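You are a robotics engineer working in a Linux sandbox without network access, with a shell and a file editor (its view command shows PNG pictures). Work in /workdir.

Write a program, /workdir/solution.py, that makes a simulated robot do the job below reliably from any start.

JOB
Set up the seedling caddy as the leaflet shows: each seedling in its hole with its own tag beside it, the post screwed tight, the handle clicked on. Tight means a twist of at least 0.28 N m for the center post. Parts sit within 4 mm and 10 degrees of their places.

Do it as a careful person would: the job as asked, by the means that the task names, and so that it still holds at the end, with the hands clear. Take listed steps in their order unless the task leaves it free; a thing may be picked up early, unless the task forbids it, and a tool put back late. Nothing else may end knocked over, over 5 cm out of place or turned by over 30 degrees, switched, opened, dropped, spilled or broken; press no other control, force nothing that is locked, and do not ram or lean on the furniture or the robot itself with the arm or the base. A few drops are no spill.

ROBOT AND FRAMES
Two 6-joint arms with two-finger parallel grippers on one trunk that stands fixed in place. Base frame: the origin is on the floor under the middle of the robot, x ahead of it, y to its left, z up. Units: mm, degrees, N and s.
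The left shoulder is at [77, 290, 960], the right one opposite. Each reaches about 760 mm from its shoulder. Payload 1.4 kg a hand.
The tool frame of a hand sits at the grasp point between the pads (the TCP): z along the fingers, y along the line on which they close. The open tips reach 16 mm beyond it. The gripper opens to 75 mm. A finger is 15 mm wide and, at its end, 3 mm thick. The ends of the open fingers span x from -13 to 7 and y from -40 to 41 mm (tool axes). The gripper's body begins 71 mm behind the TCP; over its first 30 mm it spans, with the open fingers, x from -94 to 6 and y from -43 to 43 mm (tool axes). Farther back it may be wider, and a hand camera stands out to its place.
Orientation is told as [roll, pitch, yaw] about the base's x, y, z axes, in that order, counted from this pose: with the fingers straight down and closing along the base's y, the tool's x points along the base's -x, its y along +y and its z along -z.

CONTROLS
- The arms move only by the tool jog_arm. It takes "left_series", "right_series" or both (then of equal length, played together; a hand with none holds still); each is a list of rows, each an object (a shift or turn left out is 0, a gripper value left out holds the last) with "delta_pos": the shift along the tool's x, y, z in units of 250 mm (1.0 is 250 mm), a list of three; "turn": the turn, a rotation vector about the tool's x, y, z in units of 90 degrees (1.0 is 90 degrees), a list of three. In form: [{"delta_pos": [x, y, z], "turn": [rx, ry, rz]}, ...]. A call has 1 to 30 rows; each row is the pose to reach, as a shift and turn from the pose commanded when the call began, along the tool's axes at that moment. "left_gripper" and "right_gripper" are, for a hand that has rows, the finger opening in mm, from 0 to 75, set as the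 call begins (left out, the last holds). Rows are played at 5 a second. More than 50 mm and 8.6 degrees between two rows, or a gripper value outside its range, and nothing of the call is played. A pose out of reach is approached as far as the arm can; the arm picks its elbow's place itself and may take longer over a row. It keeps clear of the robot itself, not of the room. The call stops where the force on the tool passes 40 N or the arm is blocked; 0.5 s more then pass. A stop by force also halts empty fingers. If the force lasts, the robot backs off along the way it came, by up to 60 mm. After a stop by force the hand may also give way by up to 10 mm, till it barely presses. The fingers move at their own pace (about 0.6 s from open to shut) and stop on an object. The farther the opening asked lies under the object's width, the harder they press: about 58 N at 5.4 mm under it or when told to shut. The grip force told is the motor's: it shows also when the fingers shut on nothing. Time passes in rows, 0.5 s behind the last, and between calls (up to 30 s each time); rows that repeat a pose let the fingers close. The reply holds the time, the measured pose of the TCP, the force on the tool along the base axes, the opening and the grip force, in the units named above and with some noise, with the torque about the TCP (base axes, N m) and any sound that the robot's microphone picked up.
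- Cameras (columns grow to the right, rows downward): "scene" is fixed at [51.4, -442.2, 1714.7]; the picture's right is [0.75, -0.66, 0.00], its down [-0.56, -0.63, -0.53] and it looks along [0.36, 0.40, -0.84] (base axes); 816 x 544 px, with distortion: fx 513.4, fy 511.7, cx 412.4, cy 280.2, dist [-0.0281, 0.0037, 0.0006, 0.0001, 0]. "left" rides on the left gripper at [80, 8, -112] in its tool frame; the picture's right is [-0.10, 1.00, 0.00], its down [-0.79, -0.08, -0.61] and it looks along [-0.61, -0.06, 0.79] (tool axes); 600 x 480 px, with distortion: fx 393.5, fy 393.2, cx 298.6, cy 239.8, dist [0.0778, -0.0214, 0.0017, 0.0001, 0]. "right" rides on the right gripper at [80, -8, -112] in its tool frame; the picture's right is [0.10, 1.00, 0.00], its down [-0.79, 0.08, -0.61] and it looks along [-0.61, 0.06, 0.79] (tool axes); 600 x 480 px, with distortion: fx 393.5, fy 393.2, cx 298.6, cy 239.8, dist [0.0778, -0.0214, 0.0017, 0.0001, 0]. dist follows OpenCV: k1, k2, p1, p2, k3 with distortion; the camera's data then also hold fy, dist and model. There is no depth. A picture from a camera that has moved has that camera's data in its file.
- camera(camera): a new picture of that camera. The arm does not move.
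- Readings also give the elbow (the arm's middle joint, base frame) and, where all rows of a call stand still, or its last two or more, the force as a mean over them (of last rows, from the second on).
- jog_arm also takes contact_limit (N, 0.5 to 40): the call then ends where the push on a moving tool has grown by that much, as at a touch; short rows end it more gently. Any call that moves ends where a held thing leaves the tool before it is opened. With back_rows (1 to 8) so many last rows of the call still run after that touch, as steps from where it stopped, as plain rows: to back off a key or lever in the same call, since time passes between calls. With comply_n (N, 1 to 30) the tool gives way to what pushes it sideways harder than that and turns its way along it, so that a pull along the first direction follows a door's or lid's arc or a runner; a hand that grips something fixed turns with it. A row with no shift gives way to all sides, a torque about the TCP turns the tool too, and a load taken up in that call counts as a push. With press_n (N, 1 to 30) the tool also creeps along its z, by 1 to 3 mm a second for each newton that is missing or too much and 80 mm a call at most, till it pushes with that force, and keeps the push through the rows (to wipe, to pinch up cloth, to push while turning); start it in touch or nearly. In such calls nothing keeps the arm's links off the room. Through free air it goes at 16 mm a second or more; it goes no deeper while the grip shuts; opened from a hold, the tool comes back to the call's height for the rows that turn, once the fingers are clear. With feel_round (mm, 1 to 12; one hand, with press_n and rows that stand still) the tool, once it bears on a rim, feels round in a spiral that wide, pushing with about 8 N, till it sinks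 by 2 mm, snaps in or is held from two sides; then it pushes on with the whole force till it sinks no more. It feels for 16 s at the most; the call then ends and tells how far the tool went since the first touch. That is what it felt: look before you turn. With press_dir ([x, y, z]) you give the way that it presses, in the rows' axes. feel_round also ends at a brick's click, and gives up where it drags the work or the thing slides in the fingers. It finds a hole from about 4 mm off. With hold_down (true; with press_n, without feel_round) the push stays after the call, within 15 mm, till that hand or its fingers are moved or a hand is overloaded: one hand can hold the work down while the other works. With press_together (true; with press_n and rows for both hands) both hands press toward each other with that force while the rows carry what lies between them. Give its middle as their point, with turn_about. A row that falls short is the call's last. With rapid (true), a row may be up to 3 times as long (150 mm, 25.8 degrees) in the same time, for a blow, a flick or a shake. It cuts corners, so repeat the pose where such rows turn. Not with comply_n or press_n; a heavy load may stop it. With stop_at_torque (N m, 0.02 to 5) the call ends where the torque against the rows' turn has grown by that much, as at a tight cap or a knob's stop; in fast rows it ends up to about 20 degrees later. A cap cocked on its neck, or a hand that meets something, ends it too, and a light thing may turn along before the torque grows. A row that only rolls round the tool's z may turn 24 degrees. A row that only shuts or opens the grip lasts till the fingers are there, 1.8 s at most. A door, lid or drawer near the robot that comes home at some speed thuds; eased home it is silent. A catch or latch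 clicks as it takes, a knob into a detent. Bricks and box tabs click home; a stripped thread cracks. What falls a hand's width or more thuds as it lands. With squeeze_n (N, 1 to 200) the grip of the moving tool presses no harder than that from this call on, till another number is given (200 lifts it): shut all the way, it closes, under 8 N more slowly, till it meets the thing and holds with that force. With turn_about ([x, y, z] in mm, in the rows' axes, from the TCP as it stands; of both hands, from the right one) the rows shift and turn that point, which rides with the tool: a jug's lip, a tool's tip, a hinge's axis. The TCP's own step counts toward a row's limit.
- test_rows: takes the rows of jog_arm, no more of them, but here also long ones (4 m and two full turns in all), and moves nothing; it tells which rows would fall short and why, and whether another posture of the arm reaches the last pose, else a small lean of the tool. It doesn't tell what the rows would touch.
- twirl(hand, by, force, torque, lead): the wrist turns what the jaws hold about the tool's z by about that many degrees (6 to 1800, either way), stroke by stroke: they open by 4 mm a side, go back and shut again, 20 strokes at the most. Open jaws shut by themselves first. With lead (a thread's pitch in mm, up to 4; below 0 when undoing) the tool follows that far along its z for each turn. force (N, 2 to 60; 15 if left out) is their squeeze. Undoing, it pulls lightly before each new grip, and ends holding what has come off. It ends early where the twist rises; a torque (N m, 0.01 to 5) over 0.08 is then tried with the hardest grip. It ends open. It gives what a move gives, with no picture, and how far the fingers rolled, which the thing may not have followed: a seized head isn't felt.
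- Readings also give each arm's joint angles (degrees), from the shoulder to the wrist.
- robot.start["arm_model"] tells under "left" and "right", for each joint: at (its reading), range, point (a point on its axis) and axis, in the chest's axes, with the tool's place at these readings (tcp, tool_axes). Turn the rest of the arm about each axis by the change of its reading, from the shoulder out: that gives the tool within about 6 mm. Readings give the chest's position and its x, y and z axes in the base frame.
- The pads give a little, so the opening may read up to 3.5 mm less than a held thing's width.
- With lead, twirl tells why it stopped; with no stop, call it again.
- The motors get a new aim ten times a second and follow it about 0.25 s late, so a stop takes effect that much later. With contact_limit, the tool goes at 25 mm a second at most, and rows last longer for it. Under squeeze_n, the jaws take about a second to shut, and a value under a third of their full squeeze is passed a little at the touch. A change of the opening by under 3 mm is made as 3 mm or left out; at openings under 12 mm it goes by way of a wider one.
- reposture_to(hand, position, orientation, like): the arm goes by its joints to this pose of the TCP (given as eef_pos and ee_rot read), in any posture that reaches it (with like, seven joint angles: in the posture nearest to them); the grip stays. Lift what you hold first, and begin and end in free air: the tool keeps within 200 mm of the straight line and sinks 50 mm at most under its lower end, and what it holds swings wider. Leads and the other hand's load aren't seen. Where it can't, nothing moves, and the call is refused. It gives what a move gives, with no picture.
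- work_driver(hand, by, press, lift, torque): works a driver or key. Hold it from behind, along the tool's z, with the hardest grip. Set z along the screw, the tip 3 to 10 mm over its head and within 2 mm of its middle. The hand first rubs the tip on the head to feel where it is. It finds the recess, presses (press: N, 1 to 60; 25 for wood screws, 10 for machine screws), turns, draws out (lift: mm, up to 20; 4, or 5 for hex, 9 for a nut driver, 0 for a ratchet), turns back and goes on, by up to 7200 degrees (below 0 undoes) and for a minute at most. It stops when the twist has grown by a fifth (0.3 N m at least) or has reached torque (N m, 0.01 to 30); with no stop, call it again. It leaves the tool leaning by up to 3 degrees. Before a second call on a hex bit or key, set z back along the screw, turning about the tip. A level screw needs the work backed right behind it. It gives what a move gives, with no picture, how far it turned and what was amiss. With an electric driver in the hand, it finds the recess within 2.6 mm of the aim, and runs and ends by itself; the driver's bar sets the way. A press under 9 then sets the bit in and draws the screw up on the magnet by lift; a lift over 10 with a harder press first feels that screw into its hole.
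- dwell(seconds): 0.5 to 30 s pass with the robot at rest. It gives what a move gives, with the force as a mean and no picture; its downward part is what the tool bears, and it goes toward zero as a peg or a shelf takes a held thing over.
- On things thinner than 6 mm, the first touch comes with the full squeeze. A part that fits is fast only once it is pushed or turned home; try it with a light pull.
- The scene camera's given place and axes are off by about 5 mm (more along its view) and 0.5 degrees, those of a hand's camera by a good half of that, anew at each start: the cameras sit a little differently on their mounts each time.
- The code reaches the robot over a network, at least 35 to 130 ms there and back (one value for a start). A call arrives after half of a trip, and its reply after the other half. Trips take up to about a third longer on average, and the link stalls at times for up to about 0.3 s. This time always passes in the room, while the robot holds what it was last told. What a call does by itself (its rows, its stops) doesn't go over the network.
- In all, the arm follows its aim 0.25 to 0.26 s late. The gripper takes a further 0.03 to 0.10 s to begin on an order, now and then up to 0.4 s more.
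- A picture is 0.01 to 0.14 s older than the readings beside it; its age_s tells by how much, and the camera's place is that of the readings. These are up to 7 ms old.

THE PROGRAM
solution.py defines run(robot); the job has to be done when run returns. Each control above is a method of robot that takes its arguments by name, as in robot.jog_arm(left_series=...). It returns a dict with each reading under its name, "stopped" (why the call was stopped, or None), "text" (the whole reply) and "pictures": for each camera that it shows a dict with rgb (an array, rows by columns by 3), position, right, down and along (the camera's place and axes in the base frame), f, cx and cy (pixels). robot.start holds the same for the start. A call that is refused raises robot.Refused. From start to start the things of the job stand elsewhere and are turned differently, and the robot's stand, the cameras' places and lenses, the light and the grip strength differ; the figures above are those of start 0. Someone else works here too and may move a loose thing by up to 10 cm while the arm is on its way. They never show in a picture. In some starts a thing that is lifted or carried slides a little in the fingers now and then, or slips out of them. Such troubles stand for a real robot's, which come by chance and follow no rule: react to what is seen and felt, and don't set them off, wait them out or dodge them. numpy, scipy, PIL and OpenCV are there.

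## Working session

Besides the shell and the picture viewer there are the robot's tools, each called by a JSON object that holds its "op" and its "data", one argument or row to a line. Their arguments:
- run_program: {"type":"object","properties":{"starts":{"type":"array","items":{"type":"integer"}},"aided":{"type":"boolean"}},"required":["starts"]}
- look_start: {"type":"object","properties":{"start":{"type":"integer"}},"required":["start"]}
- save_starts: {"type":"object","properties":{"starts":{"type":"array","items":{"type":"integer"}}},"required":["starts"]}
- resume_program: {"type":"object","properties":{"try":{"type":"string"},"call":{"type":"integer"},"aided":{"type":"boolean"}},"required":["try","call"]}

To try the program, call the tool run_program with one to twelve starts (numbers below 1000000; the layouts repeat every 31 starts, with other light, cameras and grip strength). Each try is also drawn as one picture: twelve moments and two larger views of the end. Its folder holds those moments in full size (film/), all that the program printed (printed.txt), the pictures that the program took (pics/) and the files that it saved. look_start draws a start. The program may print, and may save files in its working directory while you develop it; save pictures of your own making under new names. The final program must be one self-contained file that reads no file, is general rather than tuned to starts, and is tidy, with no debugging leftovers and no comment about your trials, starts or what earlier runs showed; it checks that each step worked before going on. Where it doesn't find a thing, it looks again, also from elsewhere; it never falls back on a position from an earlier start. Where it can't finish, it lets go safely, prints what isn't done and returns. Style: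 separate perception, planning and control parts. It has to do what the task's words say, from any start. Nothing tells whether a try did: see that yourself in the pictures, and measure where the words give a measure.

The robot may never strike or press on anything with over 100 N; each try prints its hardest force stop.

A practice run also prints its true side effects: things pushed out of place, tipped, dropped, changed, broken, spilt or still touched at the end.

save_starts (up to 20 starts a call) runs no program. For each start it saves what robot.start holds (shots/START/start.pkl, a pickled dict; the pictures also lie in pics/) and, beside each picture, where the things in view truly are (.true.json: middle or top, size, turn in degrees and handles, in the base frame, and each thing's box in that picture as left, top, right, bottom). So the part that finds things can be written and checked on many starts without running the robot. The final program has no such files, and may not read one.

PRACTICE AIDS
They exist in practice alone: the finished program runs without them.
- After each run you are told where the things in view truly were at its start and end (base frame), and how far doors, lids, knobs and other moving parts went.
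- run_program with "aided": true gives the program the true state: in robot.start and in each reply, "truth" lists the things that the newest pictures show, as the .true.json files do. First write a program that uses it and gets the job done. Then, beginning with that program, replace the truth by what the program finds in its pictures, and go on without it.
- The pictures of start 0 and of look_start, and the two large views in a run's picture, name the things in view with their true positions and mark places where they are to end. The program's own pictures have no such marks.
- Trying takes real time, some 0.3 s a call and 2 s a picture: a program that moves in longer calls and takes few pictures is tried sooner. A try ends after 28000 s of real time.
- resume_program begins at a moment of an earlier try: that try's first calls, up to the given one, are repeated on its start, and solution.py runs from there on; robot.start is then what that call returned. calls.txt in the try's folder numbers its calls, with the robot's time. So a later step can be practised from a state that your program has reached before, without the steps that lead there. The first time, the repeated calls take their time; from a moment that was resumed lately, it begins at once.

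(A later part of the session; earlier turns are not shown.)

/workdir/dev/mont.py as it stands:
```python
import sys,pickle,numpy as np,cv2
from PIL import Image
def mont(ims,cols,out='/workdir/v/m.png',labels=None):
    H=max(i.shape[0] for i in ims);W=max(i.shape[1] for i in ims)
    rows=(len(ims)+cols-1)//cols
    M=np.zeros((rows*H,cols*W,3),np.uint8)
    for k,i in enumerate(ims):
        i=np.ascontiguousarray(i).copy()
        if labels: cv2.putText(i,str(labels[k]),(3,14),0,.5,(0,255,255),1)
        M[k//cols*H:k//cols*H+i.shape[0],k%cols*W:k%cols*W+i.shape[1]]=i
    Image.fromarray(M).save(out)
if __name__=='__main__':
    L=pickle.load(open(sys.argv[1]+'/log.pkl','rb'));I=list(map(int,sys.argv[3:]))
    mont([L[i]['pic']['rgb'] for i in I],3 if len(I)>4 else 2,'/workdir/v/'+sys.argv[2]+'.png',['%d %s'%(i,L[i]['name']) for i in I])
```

View /workdir/v/a.png

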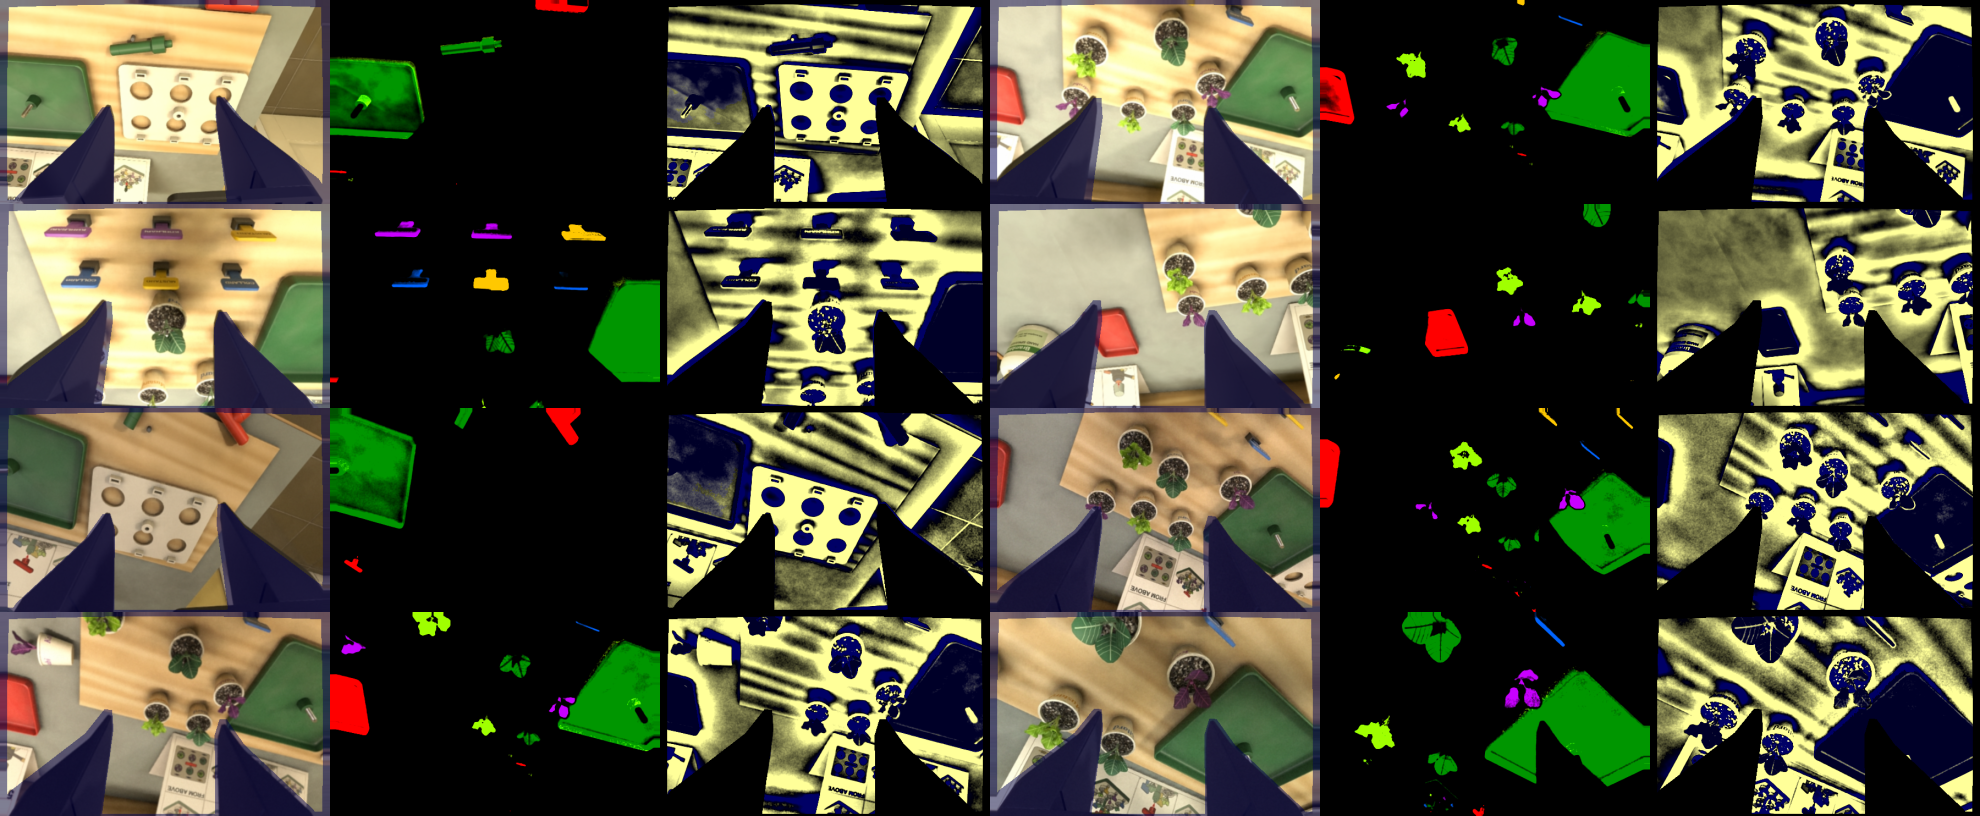

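```bash
cd /workdir; ls dev dev/src; cat dev/build.sh; cat dev/src/10_basics.py; cat dev/src/20_shapes.py
```

```text
dev:
base.py
body.py
body2.py
build.sh
cal.pkl
crop.py
ex1.py
ex2.py
ex3.py
ex4.py
ex5.py
ex6.py
fitlib.py
geo1.py
geo2.py
geo3.py
geo4.py
geo5.py
geo6.py
geo7.py
geo8.py
kin0.py
layouts.pkl
leaf.py
mont.py
plateT.pkl
sol.py
src
t.py
tagT.pkl
trayT.pkl
vis.py

dev/src:
10_basics.py
20_shapes.py
30_kinematics.py
40_perception.py
#!/bin/sh
# build.sh [extra files...]  -> /workdir/solution.py ; always refreshes dev/sol.py
cd /workdir/dev
cat src/*.py > sol.py
cat sol.py "$@" > ../solution.py
"""Sets up the seedling caddy: plate, seedlings, tags, center post, carry handle.

The file has five parts: the shapes of the things, the arms' kinematics, perception, planning and
control. The job at the end puts them together. Units are mm, degrees, N and s; poses are 4 x 4 matrices.
"""
import functools
import itertools
from dataclasses import dataclass, field

import cv2
import numpy as np
from scipy.spatial import ConvexHull
from scipy.spatial.transform import Rotation

X, Y, Z = np.eye(3)


def rot(axis, degrees):
    """Rotation matrix about a unit axis; an array of angles gives a stack of matrices."""
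    return turn(np.multiply.outer(degrees, axis))


def turn(vector):
    """Rotation matrix (or stack) for a rotation vector in degrees."""
    vector = np.asarray(vector, float)
    flat = Rotation.from_rotvec(vector.reshape(-1, 3), degrees=True).as_matrix()
    return flat.reshape(vector.shape[:-1] + (3, 3))


def turn_of(matrix):
    """Rotation vector in degrees of a rotation matrix or pose."""
    flat = Rotation.from_matrix(matrix[..., :3, :3].reshape(-1, 3, 3)).as_rotvec(degrees=True)
    return flat.reshape(matrix.shape[:-2] + (3,))


def pose(place=(0, 0, 0), axes=np.eye(3)):
    place, axes = np.asarray(place, float), np.asarray(axes, float)
    out = np.zeros(np.broadcast_shapes(place.shape[:-1], axes.shape[:-2]) + (4, 4))
    out[..., :3, :3], out[..., :3, 3], out[..., 3, 3] = axes, place, 1
    return out


def inverse(frame):
    back = np.swapaxes(frame[..., :3, :3], -1, -2)
    return pose(-(back @ frame[..., :3, 3:])[..., 0], back)


def carry(frame, points):
    """Points (n x 3, or one) given in a frame, told in the frame's parent."""
    points = np.asarray(points, float)
    if points.ndim == 1:
        return frame[..., :3, :3] @ points + frame[..., :3, 3]
    return points @ np.swapaxes(frame[..., :3, :3], -1, -2) + frame[..., None, :3, 3]


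def shifted(frame, shift):
    return pose(shift) @ frame


def nudged(frame, change):
    """The frame shifted by change[:3] and turned about its own origin by change[3:], in parent axes."""
    change = np.asarray(change, float)
    return pose(frame[..., :3, 3] + change[..., :3], turn(change[..., 3:]) @ frame[..., :3, :3])


def change_between(start, end):
    """The inverse of nudged."""
    turned = end[..., :3, :3] @ np.swapaxes(start[..., :3, :3], -1, -2)
    return np.concatenate([end[..., :3, 3] - start[..., :3, 3], turn_of(turned)], -1)


def length(vectors):
    return np.linalg.norm(vectors, axis=-1)


def unit(vectors):
    return vectors / np.maximum(length(vectors), 1e-12)[..., None]


def angle_between(first, second):
    return np.degrees(np.arccos(np.clip(np.sum(unit(first) * unit(second), -1), -1, 1)))


def heading(vector):
    return np.degrees(np.arctan2(vector[..., 1], vector[..., 0]))


def wrapped(degrees, period=360):
    return (degrees + period / 2) % period - period / 2


def spread_of(shift, angle):
    """Covariance of a pose change from deviations in mm and degrees, one or three of each."""
    return np.diag(np.concatenate([np.broadcast_to(shift, 3), np.broadcast_to(angle, 3)]) ** 2.0)


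class Trouble(Exception):
    """A step could not be done."""


# ---------------------------------------------------------------------------------------------------
# Shapes: the things, the bench and the hand, each as convex solids in a frame of its own
# ---------------------------------------------------------------------------------------------------

BOARD_TOP, TABLE_TOP = 750.0, 740.0
TRAY_FLOOR, PLATE_SEAT, STUD_TIP = 4.0, 29.0, 60.0
HUB_TOP, SOCKET_TOP = 18.0, 12.0
POST_SHOULDER, POST_TOP = 94.0, 106.0
FINGERTIP = 15.0
KINDS = ("mustard", "collard", "kohlrabi")
# The leaflet's view from above: each hole's place on the plate and its seedling, far row first.
LEAFLET = {(43, 80): "mustard", (43, 0): "collard", (43, -80): "kohlrabi",
           (-43, 80): "collard", (-43, 0): "kohlrabi", (-43, -80): "mustard"}
SOCKETS = {(85 * np.sign(x), y): kind for (x, y), kind in LEAFLET.items()}
TAG_HOLDERS = [(x, y) for x in (-155, -105) for y in (-190, -275, -360)]
FINGERS_DOWN = np.diag([-1.0, 1.0, -1.0])


def ring(radius, height, count=32):
    angles = (np.arange(count) + 0.5) * 2 * np.pi / count
    return np.column_stack([radius * np.cos(angles), radius * np.sin(angles), np.full(count, height)])


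def lathe(*profile, count=32):
    return np.vstack([ring(radius, height, count) for radius, height in profile])


def rounded(half_x, half_y, radius, height):
    """The corners of a rectangle with rounded corners, anticlockwise."""
    angles = np.radians(np.add.outer([0, 90, 180, 270], np.linspace(0, 90, 6)).ravel())
    centres = np.repeat([[1, 1], [-1, 1], [-1, -1], [1, -1]], 6, 0) * [half_x - radius, half_y - radius]
    return np.column_stack([centres + radius * np.column_stack([np.cos(angles), np.sin(angles)]),
                            np.full(24, height)])


def box(*spans):
    return np.array(list(itertools.product(*spans)), float)


class Solid:
    """A convex piece. With a colour, its outline is looked for in pictures; a soft one hides nothing."""

    def __init__(self, corners, colour=None, soft=False):
        self.corners, self.colour, self.soft = corners, colour, soft
        self.hull = ConvexHull(corners)
        self.planes = np.unique(self.hull.equations.round(4), axis=0)
        self.centre = (corners.min(0) + corners.max(0)) / 2
        self.radius = length(corners - self.centre).max()

    def surface(self, spacing):
        """Evenly strewn points of the surface, each followed by its normal."""
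        triangles = self.corners[self.hull.simplices]
        areas = length(np.cross(triangles[:, 1] - triangles[:, 0], triangles[:, 2] - triangles[:, 0])) / 2
        count = max(8, int(areas.sum() / spacing ** 2))
        chosen = np.searchsorted(np.cumsum(areas), (np.arange(count) + 0.5) * areas.sum() / count)
        shares = np.random.default_rng(0).dirichlet(np.ones(3), count)
        return np.hstack([np.einsum("nk,nkd->nd", shares, triangles[chosen]), self.hull.equations[chosen, :3]])

    def skin(self, spacing):
        """Points on the edges and faces, for clearance tests."""
        ends = self.corners[self.hull.simplices[:, [[0, 1], [1, 2], [2, 0]]]].reshape(-1, 2, 3)
        lines = [np.linspace(a, b, int(length(b - a) / spacing) + 2) for a, b in ends]
        points = np.vstack([self.corners, *lines, self.surface(spacing)[:, :3]])
        first = np.unique(np.floor(points / spacing), axis=0, return_index=True)[1]
        return points[np.sort(first)]


def crease(loop, spacing, hole=False, facing=0, at=(0, 0)):
    """Samples on the edge of a level, pale face: point, way out of the face, and when they count.

    With facing 1 they count only where the way out leads toward the camera, with -1 only elsewhere.
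    """
    steps = np.roll(loop, -1, 0) - loop
    marks = np.concatenate([[0], np.cumsum(length(steps))])
    along = np.arange(spacing / 2, marks[-1], spacing)
    index = np.searchsorted(marks, along) - 1
    points = loop[index] + unit(steps[index]) * (along - marks[index])[:, None] + (*at, 0)
    return np.column_stack([points, np.cross(unit(steps[index]), -Z if hole else Z), np.full(len(points), facing)])


@dataclass
class Patch:
    """Points with normals at which a colour should show (sign 1) or should not (sign -1)."""
    colour: str
    spots: np.ndarray
    weight: float = 1.0
    sign: int = 1
    rimmed: bool = False


def level(points):
    return np.hstack([points, np.tile(Z, (len(points), 1))])


def painted(solids, spacing):
    return Patch(solids[0].colour, np.vstack([solid.surface(spacing) for solid in solids]), rimmed=True)


@dataclass
class Rest:
    """A way to lie on a level support, how the thing looks then, and a point by which a search begins."""
    tilt: float
    patches: list
    key: tuple
    key_colour: str


def hand_axes(azimuth, tilt, roll=0.0):
    """Fingers down, then leaned so that they point toward the azimuth with the camera low."""
    return rot(Z, azimuth) @ rot(Y, -np.asarray(tilt, float)) @ rot(X, roll) @ FINGERS_DOWN


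def grips(axes, centre, depth):
    """Tool poses whose fingertips reach so far past a point between the pads."""
    return pose(centre - axes[..., 2] * (FINGERTIP - depth), axes).reshape(-1, 4, 4)


def grid(*ranges):
    return [values.ravel() for values in np.meshgrid(*ranges, indexing="ij")]


@dataclass(eq=False)
class Shape:
    name: str
    solids: list
    rests: list = field(default_factory=list)
    creases: np.ndarray = field(default_factory=lambda: np.zeros((0, 7)))
    period: float = 180.0
    grasps: np.ndarray = None
    width: float = 0.0
    squeeze: float = 200.0
    kind_colours: tuple = ()
    kind_spots: np.ndarray = None

    def __post_init__(self):
        self.corners = np.vstack([solid.corners for solid in self.solids if not solid.soft])
        self.centre = (self.corners.min(0) + self.corners.max(0)) / 2
        self.radius = length(self.corners - self.centre).max()

    def skin(self):
        return np.vstack([solid.skin(min(12.0, self.radius / 7)) for solid in self.solids])

    def resting(self, tilt, yaws):
        """Poses on the plane z = 0 with the middle over the origin."""
        axes = rot(Z, yaws) @ rot(Y, -tilt)
        lowest = (self.corners @ rot(Y, -tilt)[2]).min()
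        return pose(-(axes @ self.centre) * (1, 1, 0) - lowest * Z, axes)


def tray_shape():
    """Origin: on the board, under the stud."""
    pan = Solid(np.vstack([rounded(97, 121, 12, 0), rounded(98, 122, 12, 24.5)]), "green")
    stud = Solid(lathe((4, 24), (4, STUD_TIP), count=12))
    return Shape("tray", [pan, stud], [Rest(0, [painted([pan], 16)], (0, 0, 24), "green")])


def plate_shape():
    """Origin: the middle of the top face."""
    outline = rounded(98, 122, 12.3, 0)
    solids = [Solid(np.vstack([outline, outline - 4 * Z])), Solid(lathe((12.1, 0), (12.1, HUB_TOP), count=16)),
              Solid(box((-93, 93), (-117, 117), (-11, -4)), soft=True)]
    solids += [Solid(box((-4.6, 4.6), (-9.2, 9.2), (0, SOCKET_TOP)) + (*at, 0)) for at in SOCKETS]
    creases = [crease(outline, 5), crease(ring(12.1, HUB_TOP), 3, facing=1)]
    creases += [crease(ring(22.55, 0, 64), 4, hole=True, at=at) for at in LEAFLET]
    creases += [crease(rounded(2.05, 6.55, 0.1, SOCKET_TOP), 2.5, hole=True, at=at) for at in SOCKETS]
    around = np.vstack([ring(31, 0, 10) + (*at, 0) for at in LEAFLET])
    within = np.vstack([ring(15, -2, 7) + (*at, 0) for at in LEAFLET])
    patches = [Patch("pale", level(around)), Patch("pale", level(within), sign=-1),
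               Patch("pale", level(crease(rounded(91, 115, 12, 0), 35)[:, :3]), 0.4),
               Patch("pale", level(crease(rounded(106, 130, 12, -4), 35)[:, :3]), 0.4, sign=-1)]
    azimuths, tilts = grid(np.arange(0, 360, 10), np.arange(-10, 46, 5))
    heights = 4 + 7 * np.abs(np.sin(np.radians(tilts))) + 7 * np.cos(np.radians(tilts))
    grasps = grips(hand_axes(azimuths, tilts), np.outer(heights, Z), 7)
    plate = Shape("plate", solids, [Rest(0, patches, (0, 0, 0), "any")], np.vstack(creases), 180, grasps, 24.2)
    plate.corners = np.vstack([plate.corners, solids[2].corners])
    return plate


def cup_shape():
    """Origin: the middle of the bottom."""
    body = Solid(lathe((18, 0), (24.2, 44)), "pale")
    rim = Solid(lathe((25.3, 44), (25.3, 47)), "pale")
    plant = Solid(lathe((4, 47), (22, 72), (18, 88), count=10), soft=True)
    creases = [crease(ring(22.5, 47, 64), 2.5, hole=True, facing=-1), crease(ring(22.5, 44, 64), 2.5, hole=True, facing=1)]
    leaves = np.vstack([ring(1, 56, 2), ring(4, 66, 4), ring(10, 74, 6), ring(12, 81, 6)])
    foliage = Patch("leaf", np.hstack([leaves, 0 * leaves]), 0.5)
    soil = Patch("soil", level(np.vstack([ring(18, 45, 12), ring(10, 45, 6)])))
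    standing = [soil, foliage, Patch("soil", level(np.vstack([ring(25, 47, 14), ring(29, 44, 14)])), sign=-1),
                Patch("pale", level(ring(24, 47, 16)), 0.5)]
    lying = [painted([body], 8), foliage, Patch("leaf", body.surface(14), 0.3, sign=-1)]
    rests = [Rest(0, standing, (0, 0, 45), "soil"), Rest(80.6, lying, (0, 0, 74), "leaf")]
    grasps = grips(hand_axes(*grid(np.arange(0, 360, 15), np.arange(-10, 121, 5))), 44 * Z, 9)
    return Shape("seedling", [body, rim, plant], rests, np.vstack(creases), 0, grasps, 50.6, 6.0,
                 ("lime", "green", "purple"), leaves)


def tag_shape():
    """Origin: the end of the stem; the face looks along x."""
    outline = rounded(19, 11, 4, 0)[:, [2, 0, 1]] + 45 * Z
    head = Solid(np.vstack([outline - 1.5 * X, outline + 1.5 * X]), "tag")
    stem = Solid(box((-1.5, 1.5), (-6, 6), (0, 35)), "tag")
    rests = [Rest(tilt, [painted([head, stem], 3.5)], (0, 0, 45), "tag") for tilt in (0, 90)]
    grasps = grips(hand_axes(*grid([0, 180], np.arange(-30, 126, 5))), 47 * Z, 9)
    return Shape("tag", [head, stem], rests, grasps=grasps, width=38.0, squeeze=25.0,
                 kind_colours=("yellow", "blue", "purple"), kind_spots=box((0,), (-15, -8, 0, 8, 15), (37, 53)))


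def post_shape():
    """Origin: the mouth of the threaded bore."""
    shaft = Solid(lathe((9, 0), (9, 72)), "green")
    head = Solid(lathe((9, 70), (13.2, 74), (13.2, POST_SHOULDER)), "green")
    spigot = Solid(lathe((6, POST_SHOULDER), (6, POST_TOP - 1.2), (4.8, POST_TOP)), "green")
    solids = [shaft, head, spigot]
    rests = [Rest(tilt, [painted(solids, 6)], (0, 0, 50), "green") for tilt in (87, 0)]
    grasps = grips(hand_axes(*grid(np.arange(0, 360, 15), np.arange(0, 116, 5))), 82 * Z, 6)
    return Shape("post", solids, rests, period=0, grasps=grasps, width=25.5)


def handle_shape():
    """Origin: the mouth of the socket; the bar runs along y."""
    bar = Solid(lathe((6.5, -40), (9, -37), (9, 37), (6.5, 40))[:, [0, 2, 1]] + 28 * Z, "red")
    socket = Solid(lathe((12, 0), (12, 16), (9, 26)), "red")
    rests = [Rest(tilt, [painted([bar, socket], 5)], (0, 0, 28), "red") for tilt in (104, 0)]
    ends, rounds, leans = grid([90, -90], np.arange(-130, 131, 5), [-20, -10, 0, 10, 20, 30])
    axes = rot(Y, rounds) @ hand_axes(ends, leans)
    grasps = grips(axes, np.outer(24 * np.sign(ends), Y) + 28 * Z, 3.5)
    return Shape("handle", [bar, socket], rests, grasps=grasps, width=18.0)


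def bench_shape():
    """The board with its tag holders and peg, the table, and room for what else stands there. Origin: the tray's."""
    board = box((-195, 155), (-430, 430), (TABLE_TOP - BOARD_TOP, 0))
    table = box((-400, 600), (-1200, 900), (-200, TABLE_TOP - BOARD_TOP))
    peg = lathe((4, 0), (4, 13), count=8) + (-145, 210, 0)
    holders = [box((-5, 5), (-9.5, 9.5), (0, 18)) + (*at, 0) for at in TAG_HOLDERS]
    leaflet = np.vstack([box((180, 500), (-350, 185), (-10,)), box((285, 500), (-350, 185), (265,))])
    neighbours = box((20, 600), (-1200, -660), (-10, 220))
    return Shape("bench", [Solid(corners) for corners in (board, table, peg, *holders, leaflet, neighbours)])


TRAY, PLATE, CUP, TAG, POST, HANDLE = (tray_shape(), plate_shape(), cup_shape(), tag_shape(), post_shape(),
                                       handle_shape())
BENCH = bench_shape()
TRUNK = Shape("trunk", [Solid(box((-200, 170), (-440, 440), (745, 860))),
                        *(Solid(lathe((70, 845), (70, 1000), count=12) + (60, y, 0)) for y in (-300, 300))])

# One finger in the tool's frame, with y counted from its pad.
FINGER_EDGE = np.array([(6.7, 24.8, -55.2), (6.4, 7.3, -12.7), (6.3, 2.65, 13.9), (6.3, 0, 14.9), (-7, 0, 14.6),
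                        (-35.8, 0, -25.1)])
FINGER = [Solid(np.vstack([box((-7, 6.4), (0, 2.7), (FINGERTIP,)), box((-27, 6.4), (0, 7.3), (-12.7,))])),
          Solid(np.vstack([box((-27, 6.4), (0, 7.3), (-12.7,)), box((-60, 6.7), (0, 24.8), (-55.2, -71))]))]
PALM = [Solid(box((-94, 6), (-43, 43), (-101, -71))), Solid(lathe((40, -200), (40, -101), count=12) - 44 * X),
        Solid(box((0, 70), (-10, 10), (-135, -108)))]
CAMERA_SKIN = np.vstack([ring(21 * np.cos(rise), 21 * np.sin(rise), 9) for rise in np.radians([-70, -35, 0, 35, 70])])
FINGER_SKIN = np.vstack([FINGER[0].corners, FINGER[0].skin(5), FINGER[1].skin(9)])
PALM_SKIN = np.vstack([np.vstack([solid.corners, solid.skin(16)]) for solid in PALM])


def on_both_fingers(points, opening):
    outer = points + opening / 2 * Y
    return np.stack([outer, outer * (1, -1, 1)])


def hand_skin(side, opening):
    return np.vstack([*on_both_fingers(FINGER_SKIN, opening), PALM_SKIN, CAMERA_SKIN + (80, 8 * side, -112)])
```

```bash
cd /workdir; cat dev/src/30_kinematics.py; cat dev/src/40_perception.py; cat dev/vis.py
```

```text
# ---------------------------------------------------------------------------------------------------
# Kinematics: six joints an arm; side is 1 for the left arm and -1 for the right
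# ---------------------------------------------------------------------------------------------------

SIDES = {"left": 1, "right": -1}
LOWEST = np.array([-148, -88, 22, -88, 2, -118.0])
HIGHEST = np.array([173, 118, 175, 88, 178, 118.0])
UPPER_ARM, FOREARM, WRIST_DROP = 264.0, np.array([245.0, 0, 60.0]), 74.0
WRIST_TO_TOOL = np.array([-44, 0, -166.3])


def shoulder(side):
    return np.array([60.0, 300.0 * side, 960.0])


def links(side, joints):
    """The frames of the six links and of the tool."""
    q = np.moveaxis(np.asarray(joints, float), -1, 0)
    steps = [pose(shoulder(side), rot(Z, -side * q[0])), pose(20 * X, rot(Y, q[1])),
             pose(UPPER_ARM * Z, rot(Y, q[2] - 90)), pose(FOREARM, rot(Y, q[3] - 90)),
             pose(-WRIST_DROP * Z, rot(X, side * (q[4] - 90))), pose(axes=rot(Z, side * q[5])),
             pose(WRIST_TO_TOOL, FINGERS_DOWN)]
    return list(itertools.accumulate(steps, np.matmul))


def tool_at(side, joints):
    return links(side, joints)[-1]


def joints_for(side, frames):
    """Joint angles for tool poses. A pose out of reach gives a straight elbow, which is out of range."""
    wrist = carry(frames, WRIST_TO_TOOL) - shoulder(side)
    swing = heading(wrist)
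    local = rot(Z, -swing) @ frames[..., :3, :3] @ FINGERS_DOWN
    pitch = np.arctan2(local[..., 0, 2], local[..., 2, 2])
    sway = np.degrees(np.arcsin(np.clip(-local[..., 1, 2], -1, 1)))
    roll = np.degrees(np.arctan2(local[..., 1, 0], local[..., 1, 1]))
    out = length(wrist[..., :2]) - 20 + WRIST_DROP * np.sin(pitch)
    up = wrist[..., 2] + WRIST_DROP * np.cos(pitch)
    span, fore = np.maximum(np.hypot(out, up), 1), length(FOREARM)
    bend = np.arccos(np.clip((span ** 2 - UPPER_ARM ** 2 - fore ** 2) / (2 * UPPER_ARM * fore), -1, 1))
    lift = np.degrees(np.arctan2(out, up) - np.arctan2(fore * np.sin(bend), UPPER_ARM + fore * np.cos(bend)))
    elbow = np.degrees(bend + np.arctan2(FOREARM[2], FOREARM[0]))
    return np.stack([-side * swing, lift, elbow, np.degrees(pitch) + 180 - lift - elbow, 90 + side * sway,
                     side * roll], -1)


def room_left(joints):
    """Degrees to the nearest end of a joint's range."""
    return np.minimum(joints - LOWEST, HIGHEST - joints).min(-1)


def joint_axes(side, joints):
    """Each joint's axis and a point on it."""
    frames = np.stack(links(side, joints)[:6], -3)
    local = np.array([-side * Z, Y, Y, Y, side * X, side * Z])
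    return np.einsum("...jab,jb->...ja", frames[..., :3, :3], local), frames[..., :3, 3]


def joint_torques(side, joints, point, force, torque=np.zeros(3)):
    """The joint torques (N m) that amount to a force at a point and a torque."""
    axes, pivots = joint_axes(side, joints)
    return np.sum(axes * (np.cross(np.asarray(point)[..., None, :] - pivots, force) / 1000 + torque), -1)


# ---------------------------------------------------------------------------------------------------
# Perception: colours give a thing's rough pose, its edges the exact one
# ---------------------------------------------------------------------------------------------------

RAIL_ROW = 368
EDGE_NOISE = 0.9


def step_up(values, edge, width=0.08):
    return np.clip(0.5 + (values - edge) / (2 * width), 0, 1)


def colour_share(colour, rgb):
    """How much (0 to 1) pixels look like a colour, whatever the light."""
    if colour == "tag":
        return np.maximum.reduce([colour_share(name, rgb) for name in TAG.kind_colours])
    if colour == "leaf":
        return np.maximum.reduce([colour_share(name, rgb) for name in CUP.kind_colours])
    if colour == "vivid":
        return np.maximum.reduce([colour_share(name, rgb) for name in ("tag", "leaf", "red")])
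    red, green, blue = np.moveaxis(np.log(np.maximum(rgb, 0) + 6), -1, 0)
    over_red, over_green = green - red, blue - green
    if colour == "green":
        return step_up(over_red, 0.2) * step_up(over_green, -0.8) * step_up(-over_green, -0.05)
    if colour == "lime":
        return step_up(over_red, -0.02, 0.04) * step_up(-over_green, 0.72)
    if colour == "yellow":
        return step_up(over_red, -0.55) * step_up(-over_red, 0.02, 0.04) * step_up(-over_green, 1.05)
    if colour == "blue":
        return step_up(over_red, 0.15) * step_up(over_green, 0.1)
    if colour == "purple":
        return step_up(-over_red, 0.3) * step_up(over_green, 0.18)
    return step_up(-over_red, 0.72) * step_up(-over_green, -0.2)


def is_edge_of(colour, inner, outer):
    """Whether the colours just inside and just outside suit an edge of a face of this colour."""
    if colour == "pale":
        return (inner[..., 2] > 1.07 * outer[..., 2] + 2) & (colour_share("vivid", inner) < 0.5)
    if colour == "finger":
        return (outer.sum(-1) > 1.3 * inner.sum(-1)) & (inner.max(-1) < 125)
    inside = colour_share(colour, inner)
    return (inside > 0.45) & (colour_share(colour, outer) < inside - 0.4)


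class View:
    """A hand camera's picture without its distortion, and the pose from which it was taken."""

    def __init__(self, picture):
        self.lens = np.array([[picture["f"], 0, picture["cx"]], [0, picture["fy"], picture["cy"]], [0, 0, 1]])
        self.size = np.array(picture["rgb"].shape[1::-1])
        columns, rows = cv2.initUndistortRectifyMap(self.lens, np.array(picture["dist"], float), None, self.lens,
                                                    tuple(self.size), cv2.CV_32FC1)
        flat = cv2.remap(picture["rgb"].astype(np.float32), columns, rows, cv2.INTER_LANCZOS4,
                         borderMode=cv2.BORDER_REPLICATE)
        self.rgb = cv2.GaussianBlur(flat, (0, 0), 0.7)
        self.free = (columns > 2) & (columns < self.size[0] - 3) & (rows > 2) & (rows < RAIL_ROW)
        self.free[[0, 1, -1]] = self.free[:, [0, 1, -2, -1]] = False
        self.frame = np.eye(4)
        self.shares = {}

    @property
    def eye(self):
        return self.frame[:3, 3]

    def rays(self, points):
        return (points - self.eye) @ (self.frame[:3, :3] @ self.lens.T)

    def pixels(self, points):
        rays = self.rays(points)
        return np.where(rays[..., 2:] > 10, rays[..., :2] / np.maximum(rays[..., 2:], 10), -1e4)

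    def pick(self, image, pixels):
        cells = np.clip(pixels + 0.5, 0, self.size - 1).astype(np.int32)
        return image[cells[..., 1], cells[..., 0]]

    def shows(self, points):
        return self.pick(self.free, self.pixels(points))

    def covered(self, point_sets, margin=0):
        """The pixels within the outlines of convex sets of points."""
        mask = np.zeros(self.free.shape, np.uint8)
        for points in point_sets:
            pixels = self.pixels(points[self.rays(points)[:, 2] > 10])
            if len(pixels) > 2:
                cv2.fillConvexPoly(mask, cv2.convexHull(np.round(pixels * 8).astype(np.int32)), 1, shift=3)
        return cv2.dilate(mask, np.ones((2 * margin + 1,) * 2)) > 0

    def hide_fingers(self, tool, opening):
        self.free &= ~self.covered([carry(tool, corners) for solid in FINGER
                                    for corners in on_both_fingers(solid.corners, opening)], 3)

    def contrast(self):
        """The log of each pixel's blue against that of its surroundings."""
        blue, free = np.log(np.maximum(self.rgb[..., 2], 0) + 10), self.free.astype(np.float32)
        around = cv2.blur(cv2.blur(blue * free, (51, 51)), (51, 51))
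        return blue - around / np.maximum(cv2.blur(cv2.blur(free, (51, 51)), (51, 51)), 1e-3)

    def share(self, colour):
        if colour not in self.shares:
            if colour == "any":
                share = np.ones(self.free.shape)
            elif colour == "pale":
                share = step_up(self.contrast(), 0.02, 0.12) * (1 - self.share("vivid"))
            elif colour == "soil":
                share = step_up(-cv2.medianBlur(self.contrast(), 5), 0.2, 0.12)
                share = np.where(self.share("vivid") > 0.5, 0.4, share)
            else:
                share = colour_share(colour, self.rgb)
            self.shares[colour] = share.astype(np.float32)
        return self.shares[colour]


def blocked(eye, points, placed, beyond=False):
    """Which points lie behind one of the placed solids; with beyond, also those in front of one."""
    hit = np.zeros(len(points), bool)
    ways, distances = unit(points - eye), length(points - eye)
    for solid, frame in placed:
        near = np.flatnonzero(~hit & (length(np.cross(ways, carry(frame, solid.centre) - eye)) < solid.radius))
        if solid.soft or not near.size:
            continue
        heights = solid.planes[:, :3] @ carry(inverse(frame), eye) + solid.planes[:, 3] + (-0.6 if beyond else 0.3)
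        rates = ways[near] @ frame[:3, :3] @ solid.planes[:, :3].T
        crossings = -heights / np.where(np.abs(rates) < 1e-9, 1e-9, rates)
        enters = np.where(rates < 0, crossings, 0).max(1)
        leaves = np.where(rates >= 0, crossings, np.inf).min(1)
        hit[near] = (enters < leaves) & (beyond | (enters < distances[near] - 1))
    return hit


def perpendicular(vectors):
    return unit(np.stack([vectors[..., 1], -vectors[..., 0]], -1))


def outline_of(view, corners, spacing=4.0):
    """Points on the outline of a convex solid, and the outline's normals in the picture."""
    pixels = view.pixels(corners)
    if pixels.min() < -3000:
        return np.zeros((0, 3)), np.zeros((0, 2))
    order = cv2.convexHull(pixels.astype(np.float32), returnPoints=False)[:, 0]
    following = np.roll(order, -1)
    steps = pixels[following] - pixels[order]
    marks = np.concatenate([[0], np.cumsum(length(steps))])
    along = np.arange(spacing / 2, marks[-1], spacing)
    index = np.searchsorted(marks, along) - 1
    shares = ((along - marks[index]) / length(steps[index]))[:, None]
    return corners[order[index]] * (1 - shares) + corners[following[index]] * shares, perpendicular(steps[index])


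def edges_of(view, shape, frame, placed):
    """The points of a thing's edges that should be in sight, and their normals in the picture."""
    own = [(solid, frame) for solid in shape.solids]
    points, normals = [np.zeros((0, 3))], [np.zeros((0, 2))]
    for solid in shape.solids:
        if solid.colour and (solid.colour != "pale" or frame[2, 2] < 0.6):
            outline, outward = outline_of(view, carry(frame, solid.corners))
            free = ~blocked(view.eye, outline, [pair for pair in own if pair[0] is not solid and pair[0].colour], True)
            points.append(outline[free])
            normals.append(outward[free])
    if len(shape.creases):
        places, ways = carry(frame, shape.creases[:, :3]), shape.creases[:, 3:6] @ frame[:3, :3].T
        toward = unit(view.eye - places)
        facing = np.sum(toward * ways, 1) * shape.creases[:, 6]
        counts = (toward @ frame[:3, 2] > 0.2) & ((shape.creases[:, 6] == 0) | (facing > 0.1))
        counts &= ~blocked(view.eye, places + 0.3 * frame[:3, 2], own)
        outward = perpendicular(view.pixels(places + 0.1 * np.cross(frame[:3, 2], ways)) - view.pixels(places))
        outward *= np.sign(np.sum(outward * (view.pixels(places + 0.1 * ways) - view.pixels(places)), 1))[:, None]
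        points.append(places[counts])
        normals.append(outward[counts])
    points, normals = np.vstack(points), np.vstack(normals)
    pixels = view.pixels(points)
    seen = view.pick(view.free, pixels) & view.pick(view.free, pixels - 2 * normals)
    if len(shape.creases):
        seen &= view.pick(view.share("vivid"), pixels - 2 * normals) < 0.5
    seen[seen] = ~blocked(view.eye, points[seen], placed)
    return points[seen], normals[seen]


def finger_edges(view, tool, opening):
    counts = (14, 10, 1, 4, 16)
    runs = [np.linspace(start, end, count + 2)[1:-1] for start, end, count in zip(FINGER_EDGE, FINGER_EDGE[1:], counts)]
    ahead = np.vstack(runs) + 0.01 * np.repeat(np.diff(FINGER_EDGE, axis=0), counts, 0)
    points, ahead = (carry(tool, on_both_fingers(row, opening).reshape(-1, 3)) for row in (np.vstack(runs), ahead))
    normals = perpendicular(view.pixels(ahead) - view.pixels(points)) * np.repeat([1, -1], sum(counts))[:, None]
    return points[view.shows(points)], normals[view.shows(points)]


def nearest_edges(view, pixels, normals, reach, colour):
    """How far along each normal a suitable edge lies, and whether there is one."""
    offsets = np.arange(-np.ceil(reach.max()) - 2.5, np.ceil(reach.max()) + 2.6, 0.5)
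    lines = pixels[:, None] + offsets[:, None] * normals[:, None]
    profiles = sum(cv2.remap(view.rgb, (lines + aside * perpendicular(normals)[:, None]).astype(np.float32), None,
                             cv2.INTER_LINEAR, borderMode=cv2.BORDER_REPLICATE) for aside in (-1.2, 0, 1.2)) / 3
    slopes = length(profiles[:, 3:-5] - profiles[:, 5:-3])
    before, here, after = slopes[:, :-2], slopes[:, 1:-1], slopes[:, 2:]
    offsets = offsets[5:-5]
    suitable = (here >= before) & (here > after) & (here > 2.5) & (np.abs(offsets) <= reach[:, None])
    suitable &= view.pick(view.free, lines[:, 5:-5])
    suitable[suitable] = is_edge_of(colour, profiles[:, 1:-9][suitable], profiles[:, 9:-1][suitable])
    merits = suitable * np.sqrt(here) * np.exp(-0.5 * (offsets / (0.8 * reach[:, None])) ** 2)
    best = (np.arange(len(pixels)), merits.argmax(1))
    between = 0.25 * (before - after)[best] / np.minimum((before - 2 * here + after)[best], -1e-6)
    return offsets[best[1]] + np.clip(between, -0.25, 0.25), suitable[best]


@dataclass
class Fit:
    """A pose from edges, what the picture alone tells of it, and how many edge points were in sight and agreed."""
    frame: np.ndarray
    spread: np.ndarray
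    information: np.ndarray
    pull: np.ndarray
    seen: int
    agreed: int

    @property
    def quality(self):
        return self.agreed / max(self.seen, 1)


def fit_edges(view, edges, colour, expected, spread, start=None, reaches=(10, 7, 5, 3, 2, 2)):
    """Moves a pose, within its expected spread, till the edges that `edges` gives for it meet those of the picture."""
    frame, stiffness = expected if start is None else start, np.linalg.inv(spread)
    fit = Fit(expected, spread, np.zeros((6, 6)), np.zeros(6), 0, 0)
    for limit in reaches:
        points, normals = edges(frame)
        if len(points) < 8:
            break
        pixels, arms = view.pixels(points), points - frame[:3, 3]
        slopes = np.column_stack([np.sum((view.pixels(points + 0.1 * way) - pixels) * normals, 1) * 10
                                  for way in (X, Y, Z)])
        slopes = np.hstack([slopes, np.radians(np.cross(arms, slopes))])
        reach = np.clip(3 * np.sqrt(np.einsum("ni,ij,nj->n", slopes, spread, slopes)), 2, limit)
        offsets, found = nearest_edges(view, pixels, normals, reach, colour)
        drift, move = change_between(expected, frame), np.zeros(6)
        for scale in (limit / 2, limit / 3, max(limit / 5, 0.6)):
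            weights = found / (1 + ((offsets - slopes @ move) / scale) ** 2) / max(EDGE_NOISE, scale / 2) ** 2
            information = slopes.T @ (slopes * weights[:, None])
            pull = slopes.T @ (weights * offsets)
            move = np.linalg.solve(information + stiffness, pull - stiffness @ drift)
        frame = nudged(frame, move)
        agreed = int(np.sum(found & (np.abs(offsets - slopes @ move) < 1.2)))
        fit = Fit(frame, np.linalg.inv(information + stiffness), information, pull - information @ move, len(points),
                  agreed)
    return fit


def fit_shape(view, shape, placed, expected, spread, start=None):
    colour = "pale" if len(shape.creases) else shape.solids[0].colour
    return fit_edges(view, lambda frame: edges_of(view, shape, frame, placed), colour, expected, spread, start)


class Matcher:
    """Scores many poses of a shape by the colours at the places where its patches would show."""

    def __init__(self, view, explained=()):
        self.view, self.maps = view, {}
        self.open = view.free & ~view.covered(explained, 2)

    def votes(self, colour, points):
        if colour not in self.maps:
            self.maps[colour] = cv2.blur((2 * self.view.share(colour) - 1) * self.open, (3, 3))
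        return self.view.pick(self.maps[colour], self.view.pixels(points))

    def score(self, patches, frames):
        """From -1 to 1; what is out of sight counts nothing."""
        total, weight = 0.0, 0.0
        for patch in patches:
            points = carry(frames, patch.spots[:, :3])
            normals = patch.spots[:, 3:] @ np.swapaxes(frames[:, :3, :3], 1, 2)
            facing = np.sum(normals * unit(self.view.eye - frames[:, None, :3, 3]), -1)
            areas = np.maximum(facing, 0) + ~patch.spots[:, 3:].any(1)
            parts = [(patch.sign, points, areas)]
            if patch.rimmed:
                margin = 0.018 * length(self.view.eye - frames[:, None, :3, 3])[..., None]
                parts.append((-1, points + margin * normals, np.maximum(0.35 - np.abs(facing), 0)))
            for sign, places, shares in parts:
                mean = np.sum(self.votes(patch.colour, places) * shares, 1) / np.maximum(shares.sum(1), 0.5)
                total, weight = total + sign * patch.weight * mean, weight + patch.weight
        return total / weight

    def climb(self, patches, frame, spread, rounds=6):
        """The best pose near a first guess, and its score."""
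        random, root = np.random.default_rng(1), np.linalg.cholesky(spread)
        for scale in np.geomspace(1, 0.15, rounds):
            changes = np.vstack([np.zeros(6), scale * random.normal(size=(90, 6)) @ root.T])
            scores = self.score(patches, nudged(frame, changes))
            frame = nudged(frame, changes[np.argsort(-scores)[:5]].mean(0))
        return frame, self.score(patches, frame[None])[0]

    def search(self, shape, rest, places, count):
        """The best poses of a shape that rests on one of the places, well apart from each other."""
        round_from_above = rest.tilt == 0 and shape.period == 0
        yaws = np.zeros(1) if round_from_above else np.arange(0, 360 if rest.tilt else shape.period, 12.0)
        poses = shape.resting(rest.tilt, yaws)
        keys = carry(poses, np.array(rest.key, float))
        places = places[self.votes(rest.key_colour, places + keys[0, 2] * Z) > 0.2]
        if not len(places):
            return []
        poses[:, :2, 3] -= keys[:, :2]
        frames = (pose(places)[:, None] @ poses).reshape(-1, 4, 4)
        sparse = [Patch(p.colour, p.spots[::max(1, len(p.spots) // 60)], p.weight, p.sign, p.rimmed) for p in rest.patches]
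        scores = np.concatenate([self.score(sparse, frames[i:i + 2000]) for i in range(0, len(frames), 2000)])
        found, middles = [], carry(frames, shape.centre)
        while len(found) < count and scores.max() > 0.12:
            best = scores.argmax()
            found.append(self.climb(rest.patches, frames[best], spread_of((4, 4, 2), (2, 2, 7))))
            scores[length(middles - middles[best]) < 0.7 * shape.radius] = -1
        return found


def kind_votes(view, shape, frame, placed):
    """How much of each kind's colour shows on a tag or a plant."""
    points = carry(frame, shape.kind_spots)
    points = points[view.shows(points) & ~blocked(view.eye, points, placed)]
    votes = np.array([view.pick(view.share(colour), view.pixels(points)).sum() for colour in shape.kind_colours])
    return votes / len(shape.kind_spots)
from sol import *
import pickle,time,sys
from mont import mont
np.set_printoptions(precision=2,suppress=True,linewidth=170)
def camT(p):
    R=np.array([p['right'],p['down'],p['along']]).T;u,_,v=np.linalg.svd(R);return pose(p['position'],u@v)
def readT(r,h): return pose(r[h+'_eef_pos'],Rotation.from_euler('xyz',r[h+'_ee_rot'],degrees=True).as_matrix()@FINGERS_DOWN)
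def base_img(v):
    im=np.clip(v.rgb,0,255).astype(np.uint8).copy();im[~v.free]//=2;im[~v.free,2]+=40;return im
def draw(im,v,P,col=(255,0,0),z=1):
    for u in v.pixels(P): cv2.circle(im,tuple(np.round((u+.5)*z-.5).astype(int)),1 if z>1 else 0,col,-1)
```

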